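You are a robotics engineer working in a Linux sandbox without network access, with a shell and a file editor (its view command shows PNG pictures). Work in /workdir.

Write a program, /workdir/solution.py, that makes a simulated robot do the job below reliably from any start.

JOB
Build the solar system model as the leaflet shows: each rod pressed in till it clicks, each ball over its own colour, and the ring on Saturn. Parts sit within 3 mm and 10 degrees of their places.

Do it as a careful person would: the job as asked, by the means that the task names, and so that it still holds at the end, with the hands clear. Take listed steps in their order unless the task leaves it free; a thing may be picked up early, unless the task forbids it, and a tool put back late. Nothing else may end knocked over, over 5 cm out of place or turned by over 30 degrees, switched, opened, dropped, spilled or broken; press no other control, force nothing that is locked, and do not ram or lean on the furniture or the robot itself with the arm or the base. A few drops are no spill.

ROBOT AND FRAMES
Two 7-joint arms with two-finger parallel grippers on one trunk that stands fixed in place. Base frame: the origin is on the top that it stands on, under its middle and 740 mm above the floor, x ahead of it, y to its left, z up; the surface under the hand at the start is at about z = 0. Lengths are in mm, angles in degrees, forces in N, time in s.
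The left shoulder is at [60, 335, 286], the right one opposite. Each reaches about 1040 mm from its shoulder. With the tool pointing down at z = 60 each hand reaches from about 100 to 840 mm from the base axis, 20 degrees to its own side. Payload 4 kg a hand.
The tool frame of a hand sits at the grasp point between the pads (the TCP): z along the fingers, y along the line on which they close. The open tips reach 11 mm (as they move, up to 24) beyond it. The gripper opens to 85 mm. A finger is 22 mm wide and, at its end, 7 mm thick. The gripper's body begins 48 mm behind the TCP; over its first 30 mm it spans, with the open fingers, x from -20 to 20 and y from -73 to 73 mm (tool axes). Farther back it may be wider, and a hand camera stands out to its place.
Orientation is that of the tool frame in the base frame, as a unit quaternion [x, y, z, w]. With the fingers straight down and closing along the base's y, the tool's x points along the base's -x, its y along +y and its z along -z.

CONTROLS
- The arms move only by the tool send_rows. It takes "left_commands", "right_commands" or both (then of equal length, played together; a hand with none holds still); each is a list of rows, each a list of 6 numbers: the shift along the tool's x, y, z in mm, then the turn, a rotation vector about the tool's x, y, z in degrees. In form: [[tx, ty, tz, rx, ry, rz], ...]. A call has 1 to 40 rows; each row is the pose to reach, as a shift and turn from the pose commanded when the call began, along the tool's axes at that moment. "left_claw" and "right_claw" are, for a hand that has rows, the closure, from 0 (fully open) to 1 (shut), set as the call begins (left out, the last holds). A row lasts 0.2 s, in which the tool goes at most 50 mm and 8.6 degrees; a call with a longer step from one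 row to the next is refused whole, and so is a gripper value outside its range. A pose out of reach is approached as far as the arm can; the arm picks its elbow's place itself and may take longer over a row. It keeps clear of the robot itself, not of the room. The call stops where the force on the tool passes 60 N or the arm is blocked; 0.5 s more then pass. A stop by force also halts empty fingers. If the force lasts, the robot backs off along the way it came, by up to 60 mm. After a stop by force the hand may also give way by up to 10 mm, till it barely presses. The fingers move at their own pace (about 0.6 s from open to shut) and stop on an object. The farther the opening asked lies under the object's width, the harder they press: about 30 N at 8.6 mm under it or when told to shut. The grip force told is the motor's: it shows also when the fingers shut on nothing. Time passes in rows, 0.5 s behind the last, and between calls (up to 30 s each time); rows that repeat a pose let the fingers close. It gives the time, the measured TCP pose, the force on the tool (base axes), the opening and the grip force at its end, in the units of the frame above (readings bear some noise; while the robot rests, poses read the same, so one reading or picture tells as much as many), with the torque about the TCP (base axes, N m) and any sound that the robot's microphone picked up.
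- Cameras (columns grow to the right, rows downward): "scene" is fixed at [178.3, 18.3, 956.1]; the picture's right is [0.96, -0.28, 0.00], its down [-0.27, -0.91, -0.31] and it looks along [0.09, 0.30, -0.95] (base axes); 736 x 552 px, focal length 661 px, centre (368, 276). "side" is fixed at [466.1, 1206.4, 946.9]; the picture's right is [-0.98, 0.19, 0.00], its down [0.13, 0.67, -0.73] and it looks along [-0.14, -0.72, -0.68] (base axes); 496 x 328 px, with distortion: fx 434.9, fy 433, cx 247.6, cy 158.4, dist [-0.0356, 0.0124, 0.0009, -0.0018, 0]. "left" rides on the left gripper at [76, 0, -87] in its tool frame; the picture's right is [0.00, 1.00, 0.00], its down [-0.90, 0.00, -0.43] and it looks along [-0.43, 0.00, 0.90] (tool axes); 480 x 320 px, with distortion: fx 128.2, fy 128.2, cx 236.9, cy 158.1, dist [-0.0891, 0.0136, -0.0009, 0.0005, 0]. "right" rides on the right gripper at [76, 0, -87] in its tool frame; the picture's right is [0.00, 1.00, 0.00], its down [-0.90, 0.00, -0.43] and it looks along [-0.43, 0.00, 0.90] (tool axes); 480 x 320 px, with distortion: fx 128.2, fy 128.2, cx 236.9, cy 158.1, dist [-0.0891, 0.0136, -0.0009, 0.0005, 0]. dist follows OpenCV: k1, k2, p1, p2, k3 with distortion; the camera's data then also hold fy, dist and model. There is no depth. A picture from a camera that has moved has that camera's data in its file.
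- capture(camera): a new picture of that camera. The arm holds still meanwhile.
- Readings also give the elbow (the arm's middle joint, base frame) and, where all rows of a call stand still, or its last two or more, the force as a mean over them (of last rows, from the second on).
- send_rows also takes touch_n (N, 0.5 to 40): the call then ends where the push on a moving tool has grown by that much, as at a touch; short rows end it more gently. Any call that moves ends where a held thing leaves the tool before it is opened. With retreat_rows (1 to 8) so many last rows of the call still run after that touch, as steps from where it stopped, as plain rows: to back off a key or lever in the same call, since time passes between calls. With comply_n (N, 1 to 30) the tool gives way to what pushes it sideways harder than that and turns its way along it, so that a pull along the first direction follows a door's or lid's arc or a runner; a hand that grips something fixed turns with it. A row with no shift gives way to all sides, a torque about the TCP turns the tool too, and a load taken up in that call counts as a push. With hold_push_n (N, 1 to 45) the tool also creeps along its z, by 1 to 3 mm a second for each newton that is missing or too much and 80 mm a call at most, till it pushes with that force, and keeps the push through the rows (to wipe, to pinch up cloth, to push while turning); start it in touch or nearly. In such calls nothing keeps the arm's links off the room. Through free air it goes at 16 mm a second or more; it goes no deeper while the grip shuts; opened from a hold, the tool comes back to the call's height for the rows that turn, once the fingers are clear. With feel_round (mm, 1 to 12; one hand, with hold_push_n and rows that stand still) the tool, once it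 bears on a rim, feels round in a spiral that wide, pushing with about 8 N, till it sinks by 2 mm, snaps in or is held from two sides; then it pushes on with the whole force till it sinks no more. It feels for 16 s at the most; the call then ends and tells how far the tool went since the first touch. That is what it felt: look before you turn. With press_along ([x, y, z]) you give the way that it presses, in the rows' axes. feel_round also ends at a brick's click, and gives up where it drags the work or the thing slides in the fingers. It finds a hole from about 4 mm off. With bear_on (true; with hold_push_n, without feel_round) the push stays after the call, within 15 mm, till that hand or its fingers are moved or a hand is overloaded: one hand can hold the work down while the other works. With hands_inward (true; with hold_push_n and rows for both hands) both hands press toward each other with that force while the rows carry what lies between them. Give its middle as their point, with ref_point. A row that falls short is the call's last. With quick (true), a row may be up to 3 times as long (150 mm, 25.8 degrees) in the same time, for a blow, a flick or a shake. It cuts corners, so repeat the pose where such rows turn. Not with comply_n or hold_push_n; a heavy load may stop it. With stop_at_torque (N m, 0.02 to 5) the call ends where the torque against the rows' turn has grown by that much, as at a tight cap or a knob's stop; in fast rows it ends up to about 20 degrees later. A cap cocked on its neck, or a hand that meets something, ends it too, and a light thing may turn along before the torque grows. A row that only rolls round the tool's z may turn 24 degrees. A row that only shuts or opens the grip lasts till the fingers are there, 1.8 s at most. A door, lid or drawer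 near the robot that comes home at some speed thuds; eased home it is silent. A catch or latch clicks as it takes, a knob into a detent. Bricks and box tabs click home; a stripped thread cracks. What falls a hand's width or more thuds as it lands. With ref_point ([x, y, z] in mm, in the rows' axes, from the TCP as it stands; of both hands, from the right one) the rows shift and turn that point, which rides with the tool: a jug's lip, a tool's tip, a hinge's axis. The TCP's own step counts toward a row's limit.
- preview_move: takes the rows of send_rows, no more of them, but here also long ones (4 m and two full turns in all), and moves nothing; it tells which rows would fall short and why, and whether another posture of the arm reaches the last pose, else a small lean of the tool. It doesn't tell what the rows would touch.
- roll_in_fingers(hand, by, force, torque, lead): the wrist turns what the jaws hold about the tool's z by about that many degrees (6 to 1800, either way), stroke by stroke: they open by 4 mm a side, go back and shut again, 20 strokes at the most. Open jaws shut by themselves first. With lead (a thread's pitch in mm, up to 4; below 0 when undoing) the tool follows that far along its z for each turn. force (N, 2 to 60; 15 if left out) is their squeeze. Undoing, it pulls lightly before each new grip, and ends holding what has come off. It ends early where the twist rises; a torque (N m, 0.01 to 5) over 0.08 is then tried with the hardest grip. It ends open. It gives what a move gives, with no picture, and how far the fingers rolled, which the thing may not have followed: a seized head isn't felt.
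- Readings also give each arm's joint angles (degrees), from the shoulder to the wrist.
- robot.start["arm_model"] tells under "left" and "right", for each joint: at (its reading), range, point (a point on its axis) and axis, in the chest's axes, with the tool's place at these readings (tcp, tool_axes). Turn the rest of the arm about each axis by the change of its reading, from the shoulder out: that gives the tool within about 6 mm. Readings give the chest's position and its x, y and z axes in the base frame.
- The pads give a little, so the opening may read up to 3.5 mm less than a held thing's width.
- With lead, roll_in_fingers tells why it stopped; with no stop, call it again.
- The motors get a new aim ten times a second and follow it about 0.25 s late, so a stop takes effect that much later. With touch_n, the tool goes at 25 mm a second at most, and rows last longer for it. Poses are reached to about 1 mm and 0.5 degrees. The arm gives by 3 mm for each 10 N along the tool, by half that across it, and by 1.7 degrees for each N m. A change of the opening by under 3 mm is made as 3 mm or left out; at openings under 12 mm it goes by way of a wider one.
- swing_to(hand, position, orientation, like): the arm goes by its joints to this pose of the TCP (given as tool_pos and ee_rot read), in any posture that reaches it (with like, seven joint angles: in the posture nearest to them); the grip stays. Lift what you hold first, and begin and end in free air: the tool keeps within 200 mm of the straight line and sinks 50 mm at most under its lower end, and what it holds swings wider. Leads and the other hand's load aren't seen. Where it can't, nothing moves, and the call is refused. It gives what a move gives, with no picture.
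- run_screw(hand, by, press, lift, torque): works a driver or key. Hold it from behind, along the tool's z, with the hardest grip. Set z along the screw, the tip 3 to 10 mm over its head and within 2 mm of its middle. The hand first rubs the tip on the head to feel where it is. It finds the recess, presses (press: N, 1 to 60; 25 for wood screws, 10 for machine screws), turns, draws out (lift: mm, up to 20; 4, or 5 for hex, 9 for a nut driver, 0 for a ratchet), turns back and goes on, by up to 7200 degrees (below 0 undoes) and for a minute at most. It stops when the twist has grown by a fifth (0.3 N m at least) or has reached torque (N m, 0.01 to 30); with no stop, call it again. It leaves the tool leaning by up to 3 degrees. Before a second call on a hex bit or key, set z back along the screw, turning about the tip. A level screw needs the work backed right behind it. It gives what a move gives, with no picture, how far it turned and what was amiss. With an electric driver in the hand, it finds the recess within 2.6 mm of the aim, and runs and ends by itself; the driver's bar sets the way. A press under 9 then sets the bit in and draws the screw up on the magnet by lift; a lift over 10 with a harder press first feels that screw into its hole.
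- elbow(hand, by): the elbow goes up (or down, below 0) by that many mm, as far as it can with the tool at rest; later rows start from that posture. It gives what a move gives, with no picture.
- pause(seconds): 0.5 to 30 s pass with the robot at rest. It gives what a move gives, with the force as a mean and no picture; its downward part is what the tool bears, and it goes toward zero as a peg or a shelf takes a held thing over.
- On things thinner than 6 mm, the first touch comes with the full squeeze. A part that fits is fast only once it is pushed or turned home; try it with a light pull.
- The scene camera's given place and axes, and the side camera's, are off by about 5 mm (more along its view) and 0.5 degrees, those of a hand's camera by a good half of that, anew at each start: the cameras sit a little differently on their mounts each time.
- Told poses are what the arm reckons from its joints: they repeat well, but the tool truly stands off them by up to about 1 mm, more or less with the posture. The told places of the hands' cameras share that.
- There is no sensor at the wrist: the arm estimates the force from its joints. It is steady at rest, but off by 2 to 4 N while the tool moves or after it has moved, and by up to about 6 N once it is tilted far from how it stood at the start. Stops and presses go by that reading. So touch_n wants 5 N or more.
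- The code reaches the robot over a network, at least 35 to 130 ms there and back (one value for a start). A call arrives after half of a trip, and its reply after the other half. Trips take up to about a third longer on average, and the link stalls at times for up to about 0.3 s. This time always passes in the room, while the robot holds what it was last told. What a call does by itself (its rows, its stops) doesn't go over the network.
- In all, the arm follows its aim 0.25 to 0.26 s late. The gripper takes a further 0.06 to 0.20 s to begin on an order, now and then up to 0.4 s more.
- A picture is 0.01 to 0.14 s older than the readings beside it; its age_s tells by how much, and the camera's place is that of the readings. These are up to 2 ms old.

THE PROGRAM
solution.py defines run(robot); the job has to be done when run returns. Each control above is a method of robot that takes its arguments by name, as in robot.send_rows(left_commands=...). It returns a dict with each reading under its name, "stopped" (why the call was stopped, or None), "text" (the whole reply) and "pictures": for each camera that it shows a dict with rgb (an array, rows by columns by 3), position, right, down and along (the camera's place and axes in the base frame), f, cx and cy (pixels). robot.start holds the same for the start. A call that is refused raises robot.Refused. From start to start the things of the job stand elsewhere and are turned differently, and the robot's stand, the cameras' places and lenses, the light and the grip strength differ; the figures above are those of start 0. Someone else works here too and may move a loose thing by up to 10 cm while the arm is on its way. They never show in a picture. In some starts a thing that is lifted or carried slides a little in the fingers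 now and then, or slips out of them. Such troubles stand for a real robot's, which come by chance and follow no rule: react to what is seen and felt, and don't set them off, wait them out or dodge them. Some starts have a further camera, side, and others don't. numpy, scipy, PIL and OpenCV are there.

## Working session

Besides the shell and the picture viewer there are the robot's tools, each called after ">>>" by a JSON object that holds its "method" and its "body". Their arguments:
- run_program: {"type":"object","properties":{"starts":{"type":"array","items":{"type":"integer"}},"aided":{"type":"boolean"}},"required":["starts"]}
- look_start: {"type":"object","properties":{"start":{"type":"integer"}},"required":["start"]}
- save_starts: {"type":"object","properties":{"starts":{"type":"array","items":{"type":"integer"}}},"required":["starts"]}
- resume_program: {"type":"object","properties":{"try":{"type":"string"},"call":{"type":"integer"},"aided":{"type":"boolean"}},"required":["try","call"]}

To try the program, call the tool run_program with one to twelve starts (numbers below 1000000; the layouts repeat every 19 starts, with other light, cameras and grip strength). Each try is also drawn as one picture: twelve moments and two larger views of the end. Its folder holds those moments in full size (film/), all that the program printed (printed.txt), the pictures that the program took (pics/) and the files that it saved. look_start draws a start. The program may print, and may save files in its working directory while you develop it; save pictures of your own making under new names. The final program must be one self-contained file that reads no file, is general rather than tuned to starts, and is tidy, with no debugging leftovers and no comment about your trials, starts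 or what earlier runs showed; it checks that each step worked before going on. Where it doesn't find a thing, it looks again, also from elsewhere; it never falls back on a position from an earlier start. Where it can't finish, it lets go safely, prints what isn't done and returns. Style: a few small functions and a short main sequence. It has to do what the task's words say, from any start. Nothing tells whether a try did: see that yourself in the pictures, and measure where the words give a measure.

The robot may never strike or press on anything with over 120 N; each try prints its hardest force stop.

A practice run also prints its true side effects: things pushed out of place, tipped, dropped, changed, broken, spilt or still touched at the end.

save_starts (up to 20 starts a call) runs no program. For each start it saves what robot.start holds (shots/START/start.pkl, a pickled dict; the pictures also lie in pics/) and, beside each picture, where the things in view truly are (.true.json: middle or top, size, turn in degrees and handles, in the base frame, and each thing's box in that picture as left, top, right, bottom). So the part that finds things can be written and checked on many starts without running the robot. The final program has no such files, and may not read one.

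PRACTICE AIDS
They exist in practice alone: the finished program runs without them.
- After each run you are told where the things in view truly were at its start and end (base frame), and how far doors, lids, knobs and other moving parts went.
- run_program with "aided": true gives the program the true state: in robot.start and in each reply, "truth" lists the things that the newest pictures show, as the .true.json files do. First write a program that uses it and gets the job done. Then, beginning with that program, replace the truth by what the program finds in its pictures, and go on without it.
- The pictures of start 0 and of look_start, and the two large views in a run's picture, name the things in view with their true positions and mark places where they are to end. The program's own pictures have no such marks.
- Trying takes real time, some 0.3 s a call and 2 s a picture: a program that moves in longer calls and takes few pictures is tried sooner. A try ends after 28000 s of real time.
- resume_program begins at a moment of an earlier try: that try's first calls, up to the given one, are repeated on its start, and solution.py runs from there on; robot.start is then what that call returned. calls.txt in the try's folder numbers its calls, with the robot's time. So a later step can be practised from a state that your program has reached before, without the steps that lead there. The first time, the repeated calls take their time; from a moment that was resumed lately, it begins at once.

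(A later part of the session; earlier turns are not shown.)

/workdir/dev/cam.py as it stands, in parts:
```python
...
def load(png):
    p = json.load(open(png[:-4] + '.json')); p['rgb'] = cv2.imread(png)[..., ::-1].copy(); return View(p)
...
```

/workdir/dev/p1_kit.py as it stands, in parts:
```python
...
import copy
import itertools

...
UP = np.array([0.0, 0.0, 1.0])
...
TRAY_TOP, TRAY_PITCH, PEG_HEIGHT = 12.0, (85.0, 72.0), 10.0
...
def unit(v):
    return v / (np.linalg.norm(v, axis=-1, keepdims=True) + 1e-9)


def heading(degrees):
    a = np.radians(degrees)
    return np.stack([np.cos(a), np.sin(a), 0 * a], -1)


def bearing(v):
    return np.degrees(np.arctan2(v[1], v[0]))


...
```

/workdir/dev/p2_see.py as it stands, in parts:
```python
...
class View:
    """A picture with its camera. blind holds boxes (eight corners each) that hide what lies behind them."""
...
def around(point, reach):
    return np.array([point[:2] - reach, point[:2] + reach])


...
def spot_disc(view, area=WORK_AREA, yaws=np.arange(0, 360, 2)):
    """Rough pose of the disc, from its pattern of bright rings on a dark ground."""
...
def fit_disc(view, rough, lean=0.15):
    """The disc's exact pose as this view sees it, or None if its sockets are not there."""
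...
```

View /workdir/tmp/m1.png

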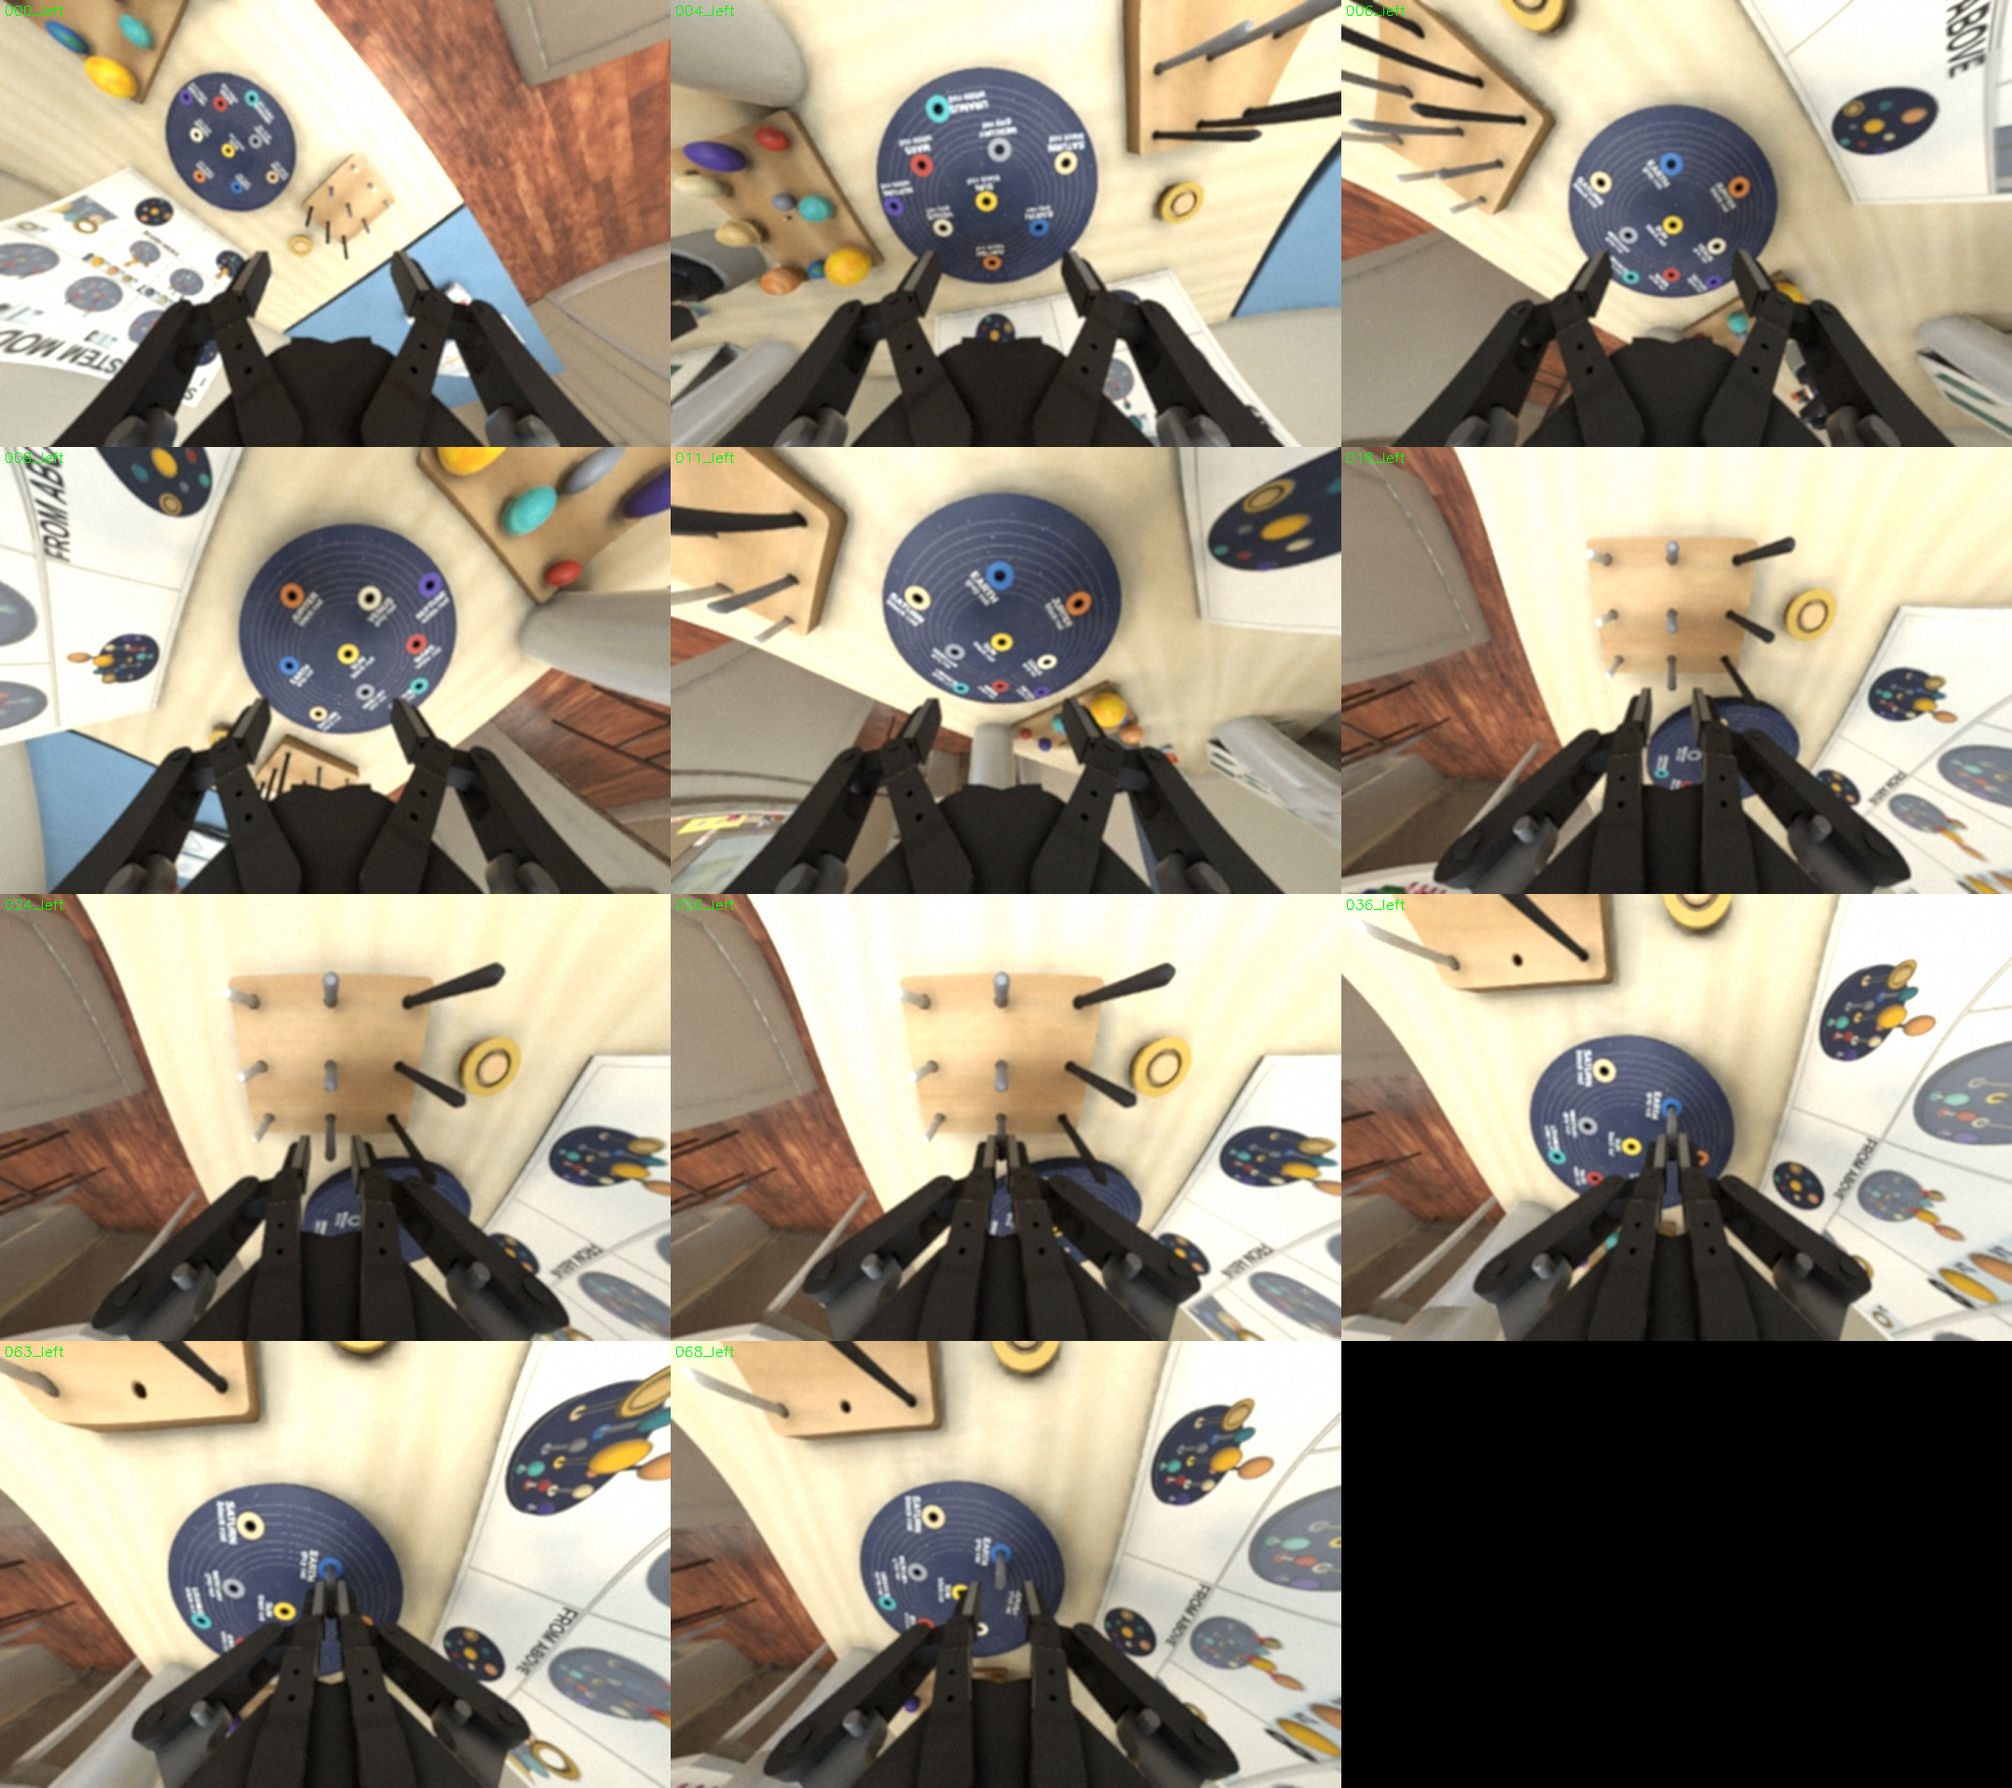

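View /workdir/tmp/m2.png

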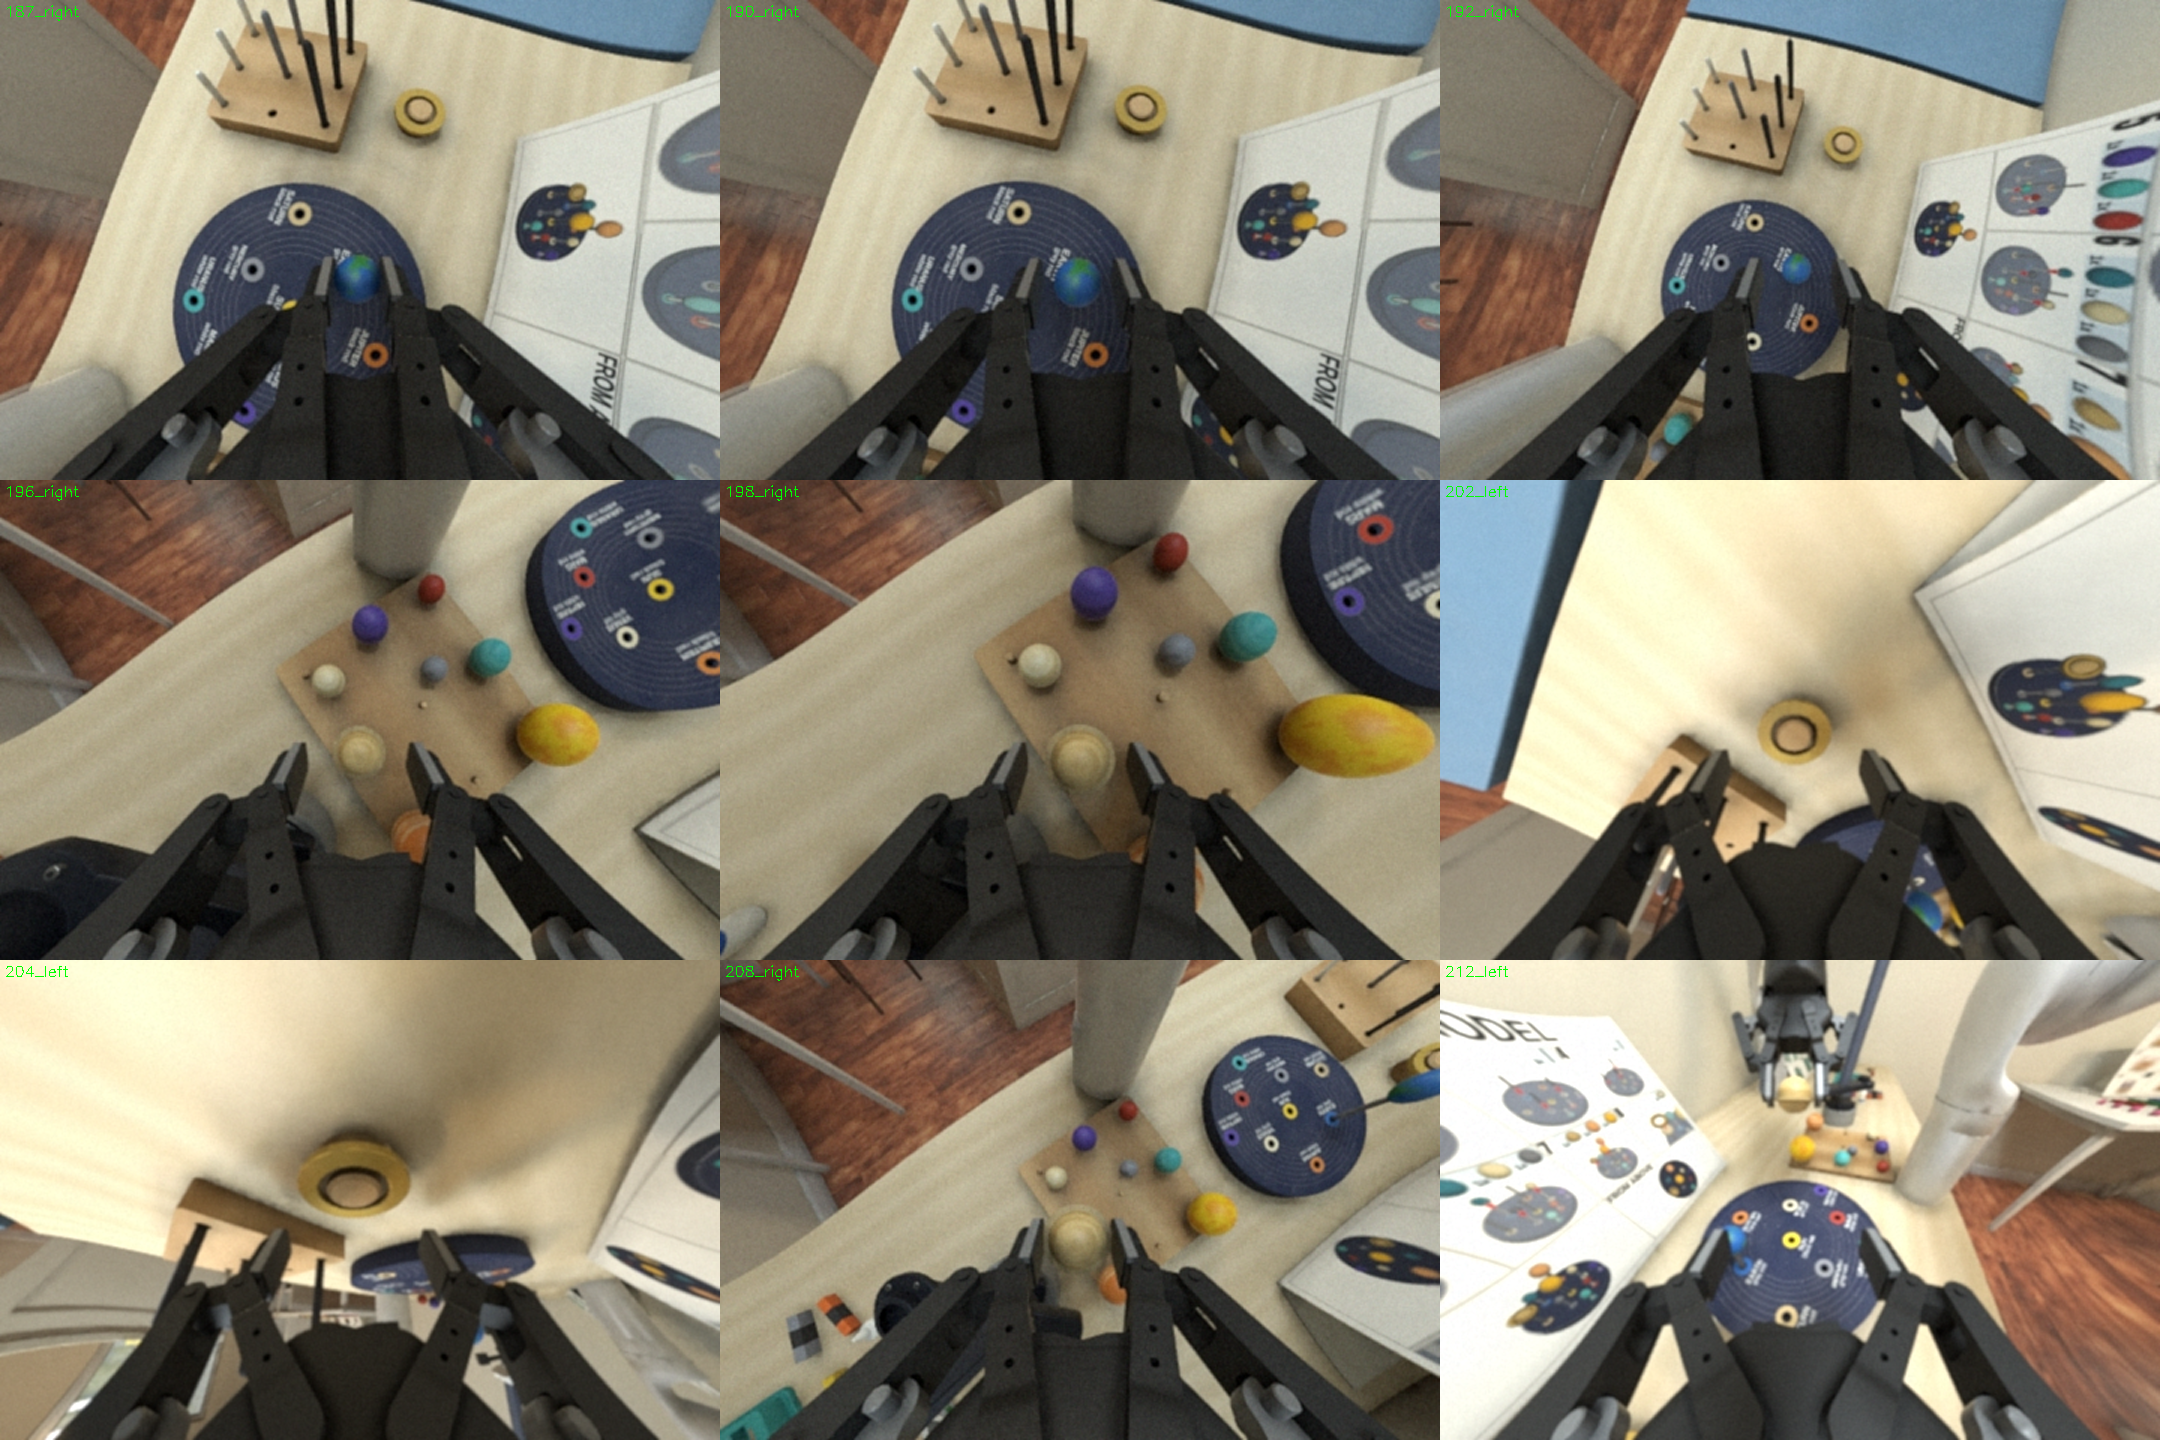

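```bash
cd /workdir && python3 - <<'E'
import pickle,numpy as np
np.set_printoptions(precision=1,suppress=True,linewidth=200)
s=pickle.load(open('shots/0/start.pkl','rb'))
print(s.keys()); print(s['arm_model']['left'])
for i in range(19):
    s=pickle.load(open(f'shots/{i}/start.pkl','rb'))
    print(i,s['left_tool_pos'],s['left_ee_rot'],np.array(s['left_joint angles']).round(),s['right_tool_pos'],np.array(s['right_joint angles']).round(), np.array(s['pictures']['scene']['position']).round())
E
grep -n -i -E "heard|stopped|touch" runs/00[3-6]_start0/printed.txt | cut -c1-220 | head -12
```

```text
dict_keys(['stopped', 'text', 't', 'left_tool_pos', 'left_ee_rot', 'left_ft_force', 'left_ft_torque', 'left_opening', 'left_grip_force', 'left_joint angles', 'left_elbow', 'right_tool_pos', 'right_ee_rot', 'right_ft_force', 'right_ft_torque', 'right_opening', 'right_grip_force', 'right_joint angles', 'right_elbow', 'chest position', 'chest axes', 'pictures', 'arm_model'])
{'at': [-3.02, 12.05, 30.61, 97.72, -6.42, 71.97, -144.93], 'range': [[-175.0, 175.0], [-126.0, 126.0], [-175.0, 175.0], [2.0, 145.0], [-175.0, 175.0], [-117.0, 117.0], [-175.0, 175.0]], 'point': [[60.0, 330.0, -128.3], [59.7, 335.4, 0.0], [103.2, 344.0, 205.8], [150.6, 341.0, 410.8], [316.2, 449.6, 345.7], [398.8, 507.3, 312.9], [398.9, 507.2, 145.4]], 'axis': [[0.0, 0.0, -1.0], [-0.0526, 0.9986, 0.0], [0.2085, 0.011, 0.978], [-0.5426, 0.8332, 0.1063], [0.7783, 0.5463, -0.3095], [-0.5745, 0.8185, 0.0], [0.0, 0.0, -1.0]], 'slides': [False, False, False, False, False, False, False], 'tcp': [398.9, 507.2, 3.4], 'tool_axes': [[-1.0, 0.0, 0.0], [0.0, 1.0, 0.0], [0.0, 0.0, -1.0]]}
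0 [398.9, 507.2, 289.1] [0.0, 1.0, 0.0, 0.0] [  -3.   12.   31.   98.   -6.   72. -145.] [375.5, 21.0, 346.1] [ 48.  22.   0.  72.  -0.  86. 132.] [178.  18. 956.]
1 [486.2, 575.0, 268.8] [0.0, 1.0, 0.001, 0.001] [  -8.   29.   36.   80.  -17.   77. -136.] [376.0, 4.0, 288.0] [ 46.  22.  -0.  83.   0.  75. 134.] [ 63.  83. 956.]
2 [479.4, 540.9, 326.8] [0.0, 1.0, 0.0, 0.0] [   1.   25.   45.   76.  -18.   85. -137.] [376.2, 15.1, 300.5] [ 47.  22.   0.  80.   0.  78. 133.] [409.  16. 950.]
3 [399.0, 559.8, 283.8] [0.0, 1.0, 0.0, 0.0] [ -14.   16.   27.   94.   -8.   72. -138.] [372.3, 49.3, 260.8] [ 51.  27.   2.  80.  -1.  73. 130.] [ 458.  252. 1004.]
4 [489.3, 585.0, 263.0] [-0.003, 1.0, 0.003, 0.001] [ -10.   30.   34.   79.  -16.   76. -136.] [376.2, 3.6, 271.8] [ 46.  22.  -1.  85.   0.  73. 133.] [414.  93. 974.]
5 [517.1, 579.2, 245.4] [0.001, 1.0, 0.0, 0.0] [ -10.   34.   34.   76.  -18.   76. -137.] [373.4, 45.6, 316.7] [ 50.  25.   0.  72.   0.  82. 130.] [324. 157. 996.]
6 [382.2, 560.6, 352.7] [0.0, 1.0, -0.002, -0.001] [ -16.   12.   25.   86.   -5.   84. -139.] [375.7, 16.9, 279.8] [ 48.  23.   0.  82.  -0.  75. 133.] [ 232.  228. 1012.]
7 [378.3, 589.0, 310.7] [0.0, 1.0, 0.0, 0.0] [ -27.   14.   16.   90.   -4.   77. -136.] [376.4, 1.2, 327.8] [ 47.  20.   2.  78.  -1.  82. 134.] [ 94.  83. 979.]
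8 [436.8, 616.7, 261.8] [0.0, 1.0, 0.0, 0.0] [ -28.   24.   14.   84.   -6.   72. -137.] [376.3, 4.0, 317.9] [ 47.  21.   1.  79.  -0.  80. 134.] [539. 191. 965.]
9 [360.0, 538.6, 352.9] [0.0, 1.0, 0.0, 0.0] [ -11.    7.   28.   91.   -3.   83. -141.] [373.8, 42.4, 252.3] [ 46.  27.  -6.  82.   3.  72. 128.] [ 302.  241. 1018.]
10 [453.8, 533.6, 293.5] [-0.001, 1.0, -0.001, 0.0] [  -6.   20.   31.   86.  -11.   76. -142.] [375.1, 26.9, 330.2] [ 49.  23.   1.  73.  -0.  84. 132.] [236. 102. 990.]
11 [405.8, 575.5, 353.4] [-0.001, 1.0, 0.0, 0.0] [ -18.   16.   24.   81.   -6.   85. -138.] [372.0, 57.3, 315.2] [ 51.  26.   0.  71.   0.  83. 129.] [392. 129. 990.]
12 [436.8, 508.9, 254.1] [0.0, 1.0, 0.0, 0.0] [   6.   21.   44.   96.  -15.   69. -139.] [370.9, 58.6, 260.3] [ 52.  28.   2.  79.  -1.  74. 130.] [134.  64. 979.]
13 [422.9, 478.3, 273.6] [0.0, 1.0, 0.0, -0.001] [  20.   18.   56.   99.  -16.   72. -140.] [376.1, 8.2, 267.0] [ 47.  23.  -0.  85.   0.  72. 133.] [287.  60. 976.]
14 [391.2, 571.8, 352.3] [0.001, 1.0, 0.0, 0.001] [ -18.   14.   25.   83.   -6.   84. -138.] [373.9, 41.6, 267.2] [ 50.  26.   0.  80.  -0.  74. 130.] [ 499.  379. 1028.]
15 [449.4, 520.5, 292.2] [0.0, 1.0, 0.001, 0.0] [  -2.   19.   34.   88.  -11.   76. -143.] [373.2, 42.1, 303.1] [ 50.  25.  -0.  75.   0.  80. 130.] [ 171.  -35. 1311.]
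16 [373.1, 491.3, 351.6] [0.0, 1.0, 0.0, 0.0] [  -2.    5.   29.   93.   -3.   82. -149.] [371.9, 61.5, 331.8] [ 52.  26.   1.  68.  -0.  86. 129.] [ 519.  464. 1341.]
17 [457.2, 486.7, 258.1] [0.0, 1.0, 0.0, 0.0] [   7.   21.   40.   94.  -14.   70. -144.] [372.1, 55.2, 305.1] [ 51.  26.   0.  73.  -0.  81. 129.] [282.  37. 971.]
18 [408.1, 500.9, 275.0] [0.0, 1.0, 0.0, 0.0] [  -3.   14.   30.   99.   -7.   70. -146.] [373.8, 38.3, 267.7] [ 50.  26.   0.  80.  -0.  74. 131.] [121.  57. 970.]
runs/004_start0/printed.txt:2:   touch l 43.4 [412.4 313.7 100.4] e [ -0.5   -0.1  -12.6   -0.33  -0.06] F [-0.6  0.3  2.3] o 7.9 30.4 q [ -2  25  -6 121   5  35 -52] 
runs/004_start0/printed.txt:4:   touch l 47.9 [414.4 313.  109.5] e [ 0.   -0.8  -3.5  -0.33  0.12] F [-0.4  1.6  1.1] o 7.9 29.5 q [ -3  24  -7 120   4  36 -52] stopped in row 7 (left hand): the force on the tool change
runs/004_start0/printed.txt:6:   touch l 53.3 [411.7 313.7 101.2] e [  0.3   -0.1  -11.8    0.28  -0.11] F [ 1.3  0.1 -0.2] o 7.9 29.6 q [ -2  25  -6 121   4  35 -52] 
runs/004_start0/printed.txt:8:   touch l 57.9 [413.1 314.5 109.4] e [ 0.2  -0.8  -3.6  -0.23  0.39] F [0.6 0.8 2.1] o 7.9 29.5 q [ -2  24  -6 120   5  36 -52] stopped in row 7 (left hand): the force on the tool changed b
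runs/004_start0/printed.txt:10:   touch l 62.6 [412.6 312.  107.7] e [-0.3  -0.3  -5.3  -0.33  0.15] F [ 1.1  0.8 -0.5] o 7.9 29.5 q [ -2  24  -6 120   4  36 -52] stopped in row 9 (left hand): the force on the tool chang
runs/004_start0/printed.txt:12:   touch l 67.1 [415.6 313.4 109.5] e [-0.3  -0.4  -3.5  -0.23 -0.3 ] F [ 0.  -0.2  1.3] o 7.9 30.2 q [ -3  24  -6 119   4  37 -51] stopped in row 7 (left hand): the force on the tool chang
runs/004_start0/printed.txt:14:   touch l 71.4 [409.7 313.9 109.5] e [-0.2   0.1  -3.5   0.28  0.04] F [-0.6  0.3  2.5] o 7.9 29.7 q [ -2  23  -6 121   4  36 -52] stopped in row 6 (left hand): the force on the tool chang
runs/004_start0/printed.txt:16:   touch l 76.0 [412.8 317.5 109.3] e [-0.1   0.7  -3.7   0.28  0.11] F [ 0.1 -0.2  0.8] o 7.9 29.8 q [ -2  24  -5 120   4  36 -51] stopped in row 8 (left hand): the force on the tool chang
runs/004_start0/printed.txt:18:   touch l 80.5 [412.2 310.4 109.4] e [-0.7  -0.4  -3.6  -0.08  0.  ] F [0.9 0.8 2.3] o 7.9 29.6 q [ -1  24  -6 120   4  36 -52] stopped in row 7 (left hand): the force on the tool changed 
runs/004_start0/printed.txt:20:   touch l 85.2 [419.4 313.4 109.3] e [ 0.5  -0.4  -3.7  -0.08  0.  ] F [-0.2  0.6  2. ] o 7.9 30.3 q [ -2  24  -5 119   4  37 -51] stopped in row 8 (left hand): the force on the tool chang
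runs/004_start0/printed.txt:22:   feel l 105.8 [413.3 315.8  91.7] e [  0.4    2.   -21.3    0.65   0.24] F [-1.6  0.5  7.2] o 7.9 29.7 q [  0  26  -4 121   3  33 -51]  the left tool went since the first touch: [0.1, 2.3
runs/004_start0/printed.txt:23:   touch l 107.1 [413.7 316.2  91.2] e [  0.8    2.4  -21.8    0.65   0.28] F [-0.8  2.2  0.7] o 7.9 30.0 q [  0  26  -3 121   4  33 -52] stopped in row 4 (left hand): the force on the tool
```

```bash
cd /workdir && cat > dev/p3_move.py <<'E'

# ---------------------------------------------------------------- moving
# A pose is the TCP's x, y and z, the yaw of the hand's camera side, and the fingers' tilt toward that side.

SHOULDERS = {"left": np.array([60.0, 335.0, 286.0]), "right": np.array([60.0, -335.0, 286.0])}
PARKING = {"left": (300, 660, 330, 50, 0), "right": (230, -130, 330, 50, 0)}
UPPER_ARM, FOREARM, HAND_LENGTH, FULL_OPENING = 421.0, 314.0, 310.0, 85.0
TRAVEL_HEIGHT = 200.0
RISE = np.array([0.0, 0.0, 1.0, 0.0, 0.0])


class Setback(Exception):
    """A step has not worked."""


def beads(start, end, radius):
    """A rod-shaped obstacle as a row of spheres (x, y, z, radius)."""
    centres = np.linspace(start, end, 2 + int(1.5 * np.linalg.norm(np.subtract(end, start)) / radius))
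    return np.c_[centres, np.full(len(centres), radius)]


ROBOT_BODY = np.concatenate([
    beads((60, 330, 0), (60, 330, 240), 52), beads((60, 335, 280), (60, 335, 290), 88),
    beads((0, 0, 0), (0, 0, 40), 54), beads((-100, 0, 92), (34, 0, 92), 38), beads((-20, 0, 115), (-130, 0, 700), 25)])


def tool_axes(pose):
    """The tool's x, y and z as columns."""
    ahead, tilt = heading(pose[..., 3]), np.radians(pose[..., 4:5])
    x = np.cos(tilt) * ahead + np.sin(tilt) * UP
    z = np.sin(tilt) * ahead - np.cos(tilt) * UP
    return np.stack([x, np.cross(z, x), z], -1)


def wrist_of(pose):
    return pose[..., :3] - HAND_LENGTH * tool_axes(pose)[..., 2]


def tip(opening):
    """How far the fingers reach beyond the TCP."""
    return 11 + 57 * (np.sqrt(1 - (opening / 114 - 0.105) ** 2) - 0.767)


def hand_boxes(opening):
    """Boxes (x, y and z ranges in the tool's axes) round one half of the hand, the finger first."""
    t, h = tip(opening), opening / 2
    return np.reshape([
        (-11, 11, h, h + 7.5, t - 38, t), (-11, 11, h, h + 12, t - 42, t - 19), (-18, 18, h + 2, h + 30, t - 56, t - 38),
        (-20, 20, 8, 0.4 * h + 56, -80, t - 52), (-20, 20, 0, 30, -80, -48), (-42, 42, 0, 60, -110, -72),
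        (-46, 46, 0, 46, -310, -110), (58, 98, 0, 18, -118, -74), (30, 78, 0, 46, -180, -135),
        (-66, -30, 0, 28, -150, -95)], (-1, 3, 2))


def corners(boxes):
    return np.array([list(itertools.product(*box)) for box in boxes])


def clearance(poses, boxes, spheres):
    """For each pose, the least gap between the hand and the spheres, or its body and the things' bases."""
    axes = tool_axes(poses)
    local = (spheres[:, :3] - poses[..., None, :3]) @ axes
    local[..., 1] = np.abs(local[..., 1])
    gaps = [np.linalg.norm(local - local.clip(*box.T), axis=-1) - spheres[:, 3] for box in boxes]
    lowest = poses[..., 2] + (axes[..., 2, :] @ corners(boxes[3:]).reshape(-1, 3).T).min(-1)
    return np.minimum(np.min(gaps, (0, -1)), lowest - TRAY_TOP)


def crowding(gap, wanted):
    """The cost of a gap: none from the wanted one on, 1 at half of it, and prohibitive at a touch."""
    return (2 * np.maximum(1 - gap / wanted, 0)) ** 2 + 5 * np.maximum(1.5 - gap, 0)


class Hand:
    """One arm. It keeps track of the pose last commanded, from which the rows of the next call count."""
    def __init__(self, robot, side):
        self.robot, self.side, self.shoulder = robot, side, SHOULDERS[side]
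        self.mount, self.calibrated = np.zeros(6), False
        self.read(robot.start)
        self.settle(self.pos, self.axes, 1)

    def read(self, reply):
        self.pos = np.array(reply[f"{self.side}_tool_pos"], float)
        self.axes = Rotation.from_quat(reply[f"{self.side}_ee_rot"]).as_matrix()
        self.force = np.array(reply[f"{self.side}_ft_force"], float)
        self.opening = reply[f"{self.side}_opening"]
        self.stopped, self.clicked = reply["stopped"], bool(re.search("heard.*(snap|click)", reply["text"]))

    def settle(self, pos, axes, trust):
        """Notes this as the commanded pose, drawn toward the measured one by the share trust."""
        self.aim = axes @ Rotation.from_rotvec(trust * Rotation.from_matrix(axes.T @ self.axes).as_rotvec()).as_matrix()
        angles = bearing(np.cross(UP, self.aim[:, 1])), np.degrees(np.arctan2(self.aim[2, 0], -self.aim[2, 2]))
        self.pose = np.r_[pos + trust * (self.pos - pos), angles]

    def polar(self, pose):
        """Poses as the wrist's distance and bearing from the shoulder, height, roll against the arm, and tilt."""
        span = wrist_of(pose) - self.shoulder
        swing = np.degrees(np.arctan2(span[..., 1], span[..., 0]))
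        roll = (pose[..., 3] - swing + 180) % 360 - 180
        return np.stack([np.hypot(span[..., 0], span[..., 1]), swing, pose[..., 2], roll, pose[..., 4]], -1)

    def arc(self, start, end, count):
        """Poses from start to end along which the wrist keeps its distance from the shoulder."""
        radius, swing, z, roll, tilt = np.linspace(self.polar(start), self.polar(end), count).T
        flat = self.shoulder + radius[:, None] * heading(swing)
        flat += HAND_LENGTH * np.sin(np.radians(tilt))[:, None] * heading(swing + roll)
        return np.c_[flat[:, :2], z, swing + roll, tilt]

    def strain(self, poses):
        """The cost of poses for the arm's joints: small at ease, large near their limits."""
        wrist = wrist_of(poses)
        span = np.linalg.norm(wrist - self.shoulder, axis=-1, keepdims=True)
        along = (wrist - self.shoulder) / span
        ahead = np.minimum((span ** 2 + UPPER_ARM ** 2 - FOREARM ** 2) / (2 * span), UPPER_ARM)
        elbow = self.shoulder + ahead * along + np.sqrt(UPPER_ARM ** 2 - ahead ** 2) * unit(UP - along[..., 2:] * along)
        bend = np.degrees(np.arccos((unit(wrist - elbow) * tool_axes(poses)[..., 2]).sum(-1)))
        roll = np.abs(self.polar(poses)[..., 3])
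        excess = [272 - span[..., 0], span[..., 0] - 700, 2 * (bend - 102), 2 * (roll - 145), 40 - wrist[..., 0]]
        return (roll / 250) ** 2 + sum((np.maximum(e, 0) / 10) ** 2 for e in excess)

    def send(self, rows, **options):
        self.read(self.robot.send_rows(**{f"{self.side}_commands": np.asarray(rows).tolist()}, **options))

    def play(self, poses, **options):
        """Runs through the poses, a row each."""
        axes = tool_axes(poses)
        turns = Rotation.from_matrix(self.aim.T @ axes).as_rotvec(degrees=True)
        self.send(np.c_[(poses[:, :3] - self.pose[:3]) @ self.aim, turns], **options)
        return poses[-1, :3], axes[-1]

    def move(self, goal, step=40.0):
        """Goes to a pose through free air."""
        way = self.arc(self.pose, goal, 9)
        turns = Rotation.from_matrix(tool_axes(way))
        pace = max(np.linalg.norm(np.diff(way[:, :3], axis=0), axis=1).max() / step,
                   np.degrees((turns[1:] * turns[:-1].inv()).magnitude()).max() / 7)
        way = self.arc(self.pose, goal, 2 + int(8 * pace))[1:]
        for first in range(0, len(way), 40):
            pos, axes = self.play(way[first:first + 40])
            astray = self.stopped or np.linalg.norm(self.pos - pos) > 3 or np.abs(self.axes - axes).max() > 0.03
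            self.settle(pos, axes, 1 if astray else 0.25)
            if self.stopped or np.linalg.norm(self.pos - pos) > 8:
                raise Setback(f"the {self.side} hand did not get there ({self.stopped or 'out of reach'})")

    def push(self, shift, step=1.5, **options):
        """Goes straight on by shift, where the hand may meet something."""
        start, way = self.pose[:3], unit(shift)
        count = min(1 + int(np.linalg.norm(shift) / step), 40)
        pos, axes = self.play(np.linspace(self.pose, self.pose + np.r_[shift, 0, 0], count + 1)[1:], **options)
        self.settle(start + way * ((self.pos - start) @ way) if self.stopped else pos, axes, 0)

    def grip(self, opening):
        self.send(np.zeros((4, 6)), **{f"{self.side}_claw": float(np.clip(1 - opening / FULL_OPENING, 0, 1))})

    def look(self):
        half = corners(hand_boxes(self.opening)[:5])
        fingers = self.pos + np.concatenate([half, half * [1, -1, 1]]) @ self.axes.T
        return View(self.robot.capture(camera=self.side)["pictures"][self.side], self.mount, fingers)

    def stance(self, point, hold, tilt, opening, spheres, lifts=(0, 15, 30, 45), yaws=np.arange(0, 360, 7.5)):
        """The best pose of this tilt that puts the tool's point hold on point, coming from above, and its cost."""
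        poses = np.c_[np.zeros((len(yaws), 3)), yaws, np.full(len(yaws), tilt)]
        poses[:, :3] = point - tool_axes(poses) @ hold
        stack = poses + np.reshape(lifts, (-1, 1, 1)) * RISE
        cost = self.strain(stack).max(0)
        if cost.min() < 10:
            near = spheres[np.linalg.norm(spheres[:, :2] - point[:2], axis=1) < 350]
            easy = cost < 10
            cost[easy] += crowding(clearance(stack[:, easy], hand_boxes(opening), near).min(0), 14)
        return poses[cost.argmin()], cost.min()

    def travel(self, goal, spheres, load=()):
        """Rises, crosses over at heights that keep the hand and its load (a box) clear, and comes down at goal."""
        boxes = np.reshape([*hand_boxes(self.opening)[:3], *load, *hand_boxes(self.opening)[3:]], (-1, 3, 2))

        def cost(ends):
            way = np.concatenate([np.linspace(self.pose, ends[0], 4)[1:], self.arc(*ends, 16),
                                  np.linspace(goal, ends[1], 4)[1:]])
            effort = sum(end[2] for end in ends) / 300
            return effort + (self.strain(way) + crowding(clearance(way, boxes, spheres), 35)).mean() * 10

        lifted = ([pose + lift * RISE for lift in (0, 30, 60, 100, 150)] for pose in (self.pose, goal))
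        for pose in (*min(itertools.product(*lifted), key=cost), goal):
            if np.abs(self.polar(pose) - self.polar(self.pose)).max() > 0.5:
                self.move(pose)
E
sed -i 's/^import itertools$/import itertools\nimport re/' dev/p1_kit.py
cat > dev/t_hand.py <<'E'
import sys,pickle
exec(open('dev/p1_kit.py').read()+open('dev/p2_see.py').read()+open('dev/p3_move.py').read())
np.set_printoptions(precision=2,suppress=True,linewidth=200)
def mk(l,mount=np.zeros(6)):
    half = corners(hand_boxes(l['opening'])[:5])
    return View(l['pic'],mount,l['pos'] + np.concatenate([half, half * [1, -1, 1]]) @ l['R'].T)
if __name__=='__main__':
    A=pickle.load(open('runs/003_start0/log.pkl','rb'));B=pickle.load(open('runs/006_start0/log.pkl','rb'));C=pickle.load(open('runs/007_start0/log.pkl','rb'))
    ims=[]
    for l in [A[0],A[4],A[7],B[7],C[7],B[4]]:
        v=mk(l); im=np.array(l['pic']['rgb']); im=cv2.resize(im,None,fx=2,fy=2); im[np.isnan(v.image[...,0]),0]=130; ims.append(im[200:,150:810])
    cv2.imwrite('tmp/m1.png',np.vstack([np.hstack(ims[:3]),np.hstack(ims[3:])])[...,::-1])
    for l in A[:4]+A[7:8]+A[10:12]+B[:4]+B[8:]+C[:3]:
        v=mk(l); r=spot_disc(v,around(np.array([341,312.]),130)); d=fit_disc(v,r,.6); print(l['tag'],l['hand'],r,d)
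E
python3 dev/t_hand.py
```

```text
cal left [341. 310.  24. 216.] [340.13 309.45  20.88 216.8   -0.22  -0.23]
cal left [341. 312.  24. 216.] [339.23 313.47  20.46 216.74   0.29  -0.16]
cal left [343. 310.  24. 216.] [343.12 312.88  20.45 216.79  -0.35   0.35]
cal left [341. 312.  24. 216.] [338.3  313.59  21.35 216.59   0.38  -0.09]
hover left [341. 312.  24. 216.] [338.62 312.12  20.37 216.74  -0.1   -0.27]
in left [341. 312.  24. 216.] [338.52 311.56  21.07 216.91  -0.21   0.05]
done left [341. 312.  24. 216.] [338.43 311.92  20.23 216.77  -0.06  -0.24]
cal right [341. 316.  24. 218.] [341.69 315.59  31.49 217.32  -0.24  -0.27]
cal right [341. 316.  24. 218.] [342.49 313.73  31.18 217.32   0.1    0.1 ]
cal right [339. 316.  24. 218.] [339.23 315.14  31.05 217.29  -0.2    0.04]
cal right [341. 316.  24. 218.] [339.9  313.62  31.64 217.41  -0.08  -0.05]
hover right [337. 314.  24. 218.] [340.83 314.42  32.23 217.48  -0.23  -0.29]
hover right [335. 316.  24. 216.] [340.43 314.5   31.94 217.43  -0.35  -0.42]
 right [337. 316.  24. 218.] None
 right [335. 316.  24. 216.] None
 right [337. 316.  24. 218.] [340.35 315.28  32.01 217.46  -0.42  -0.17]
```

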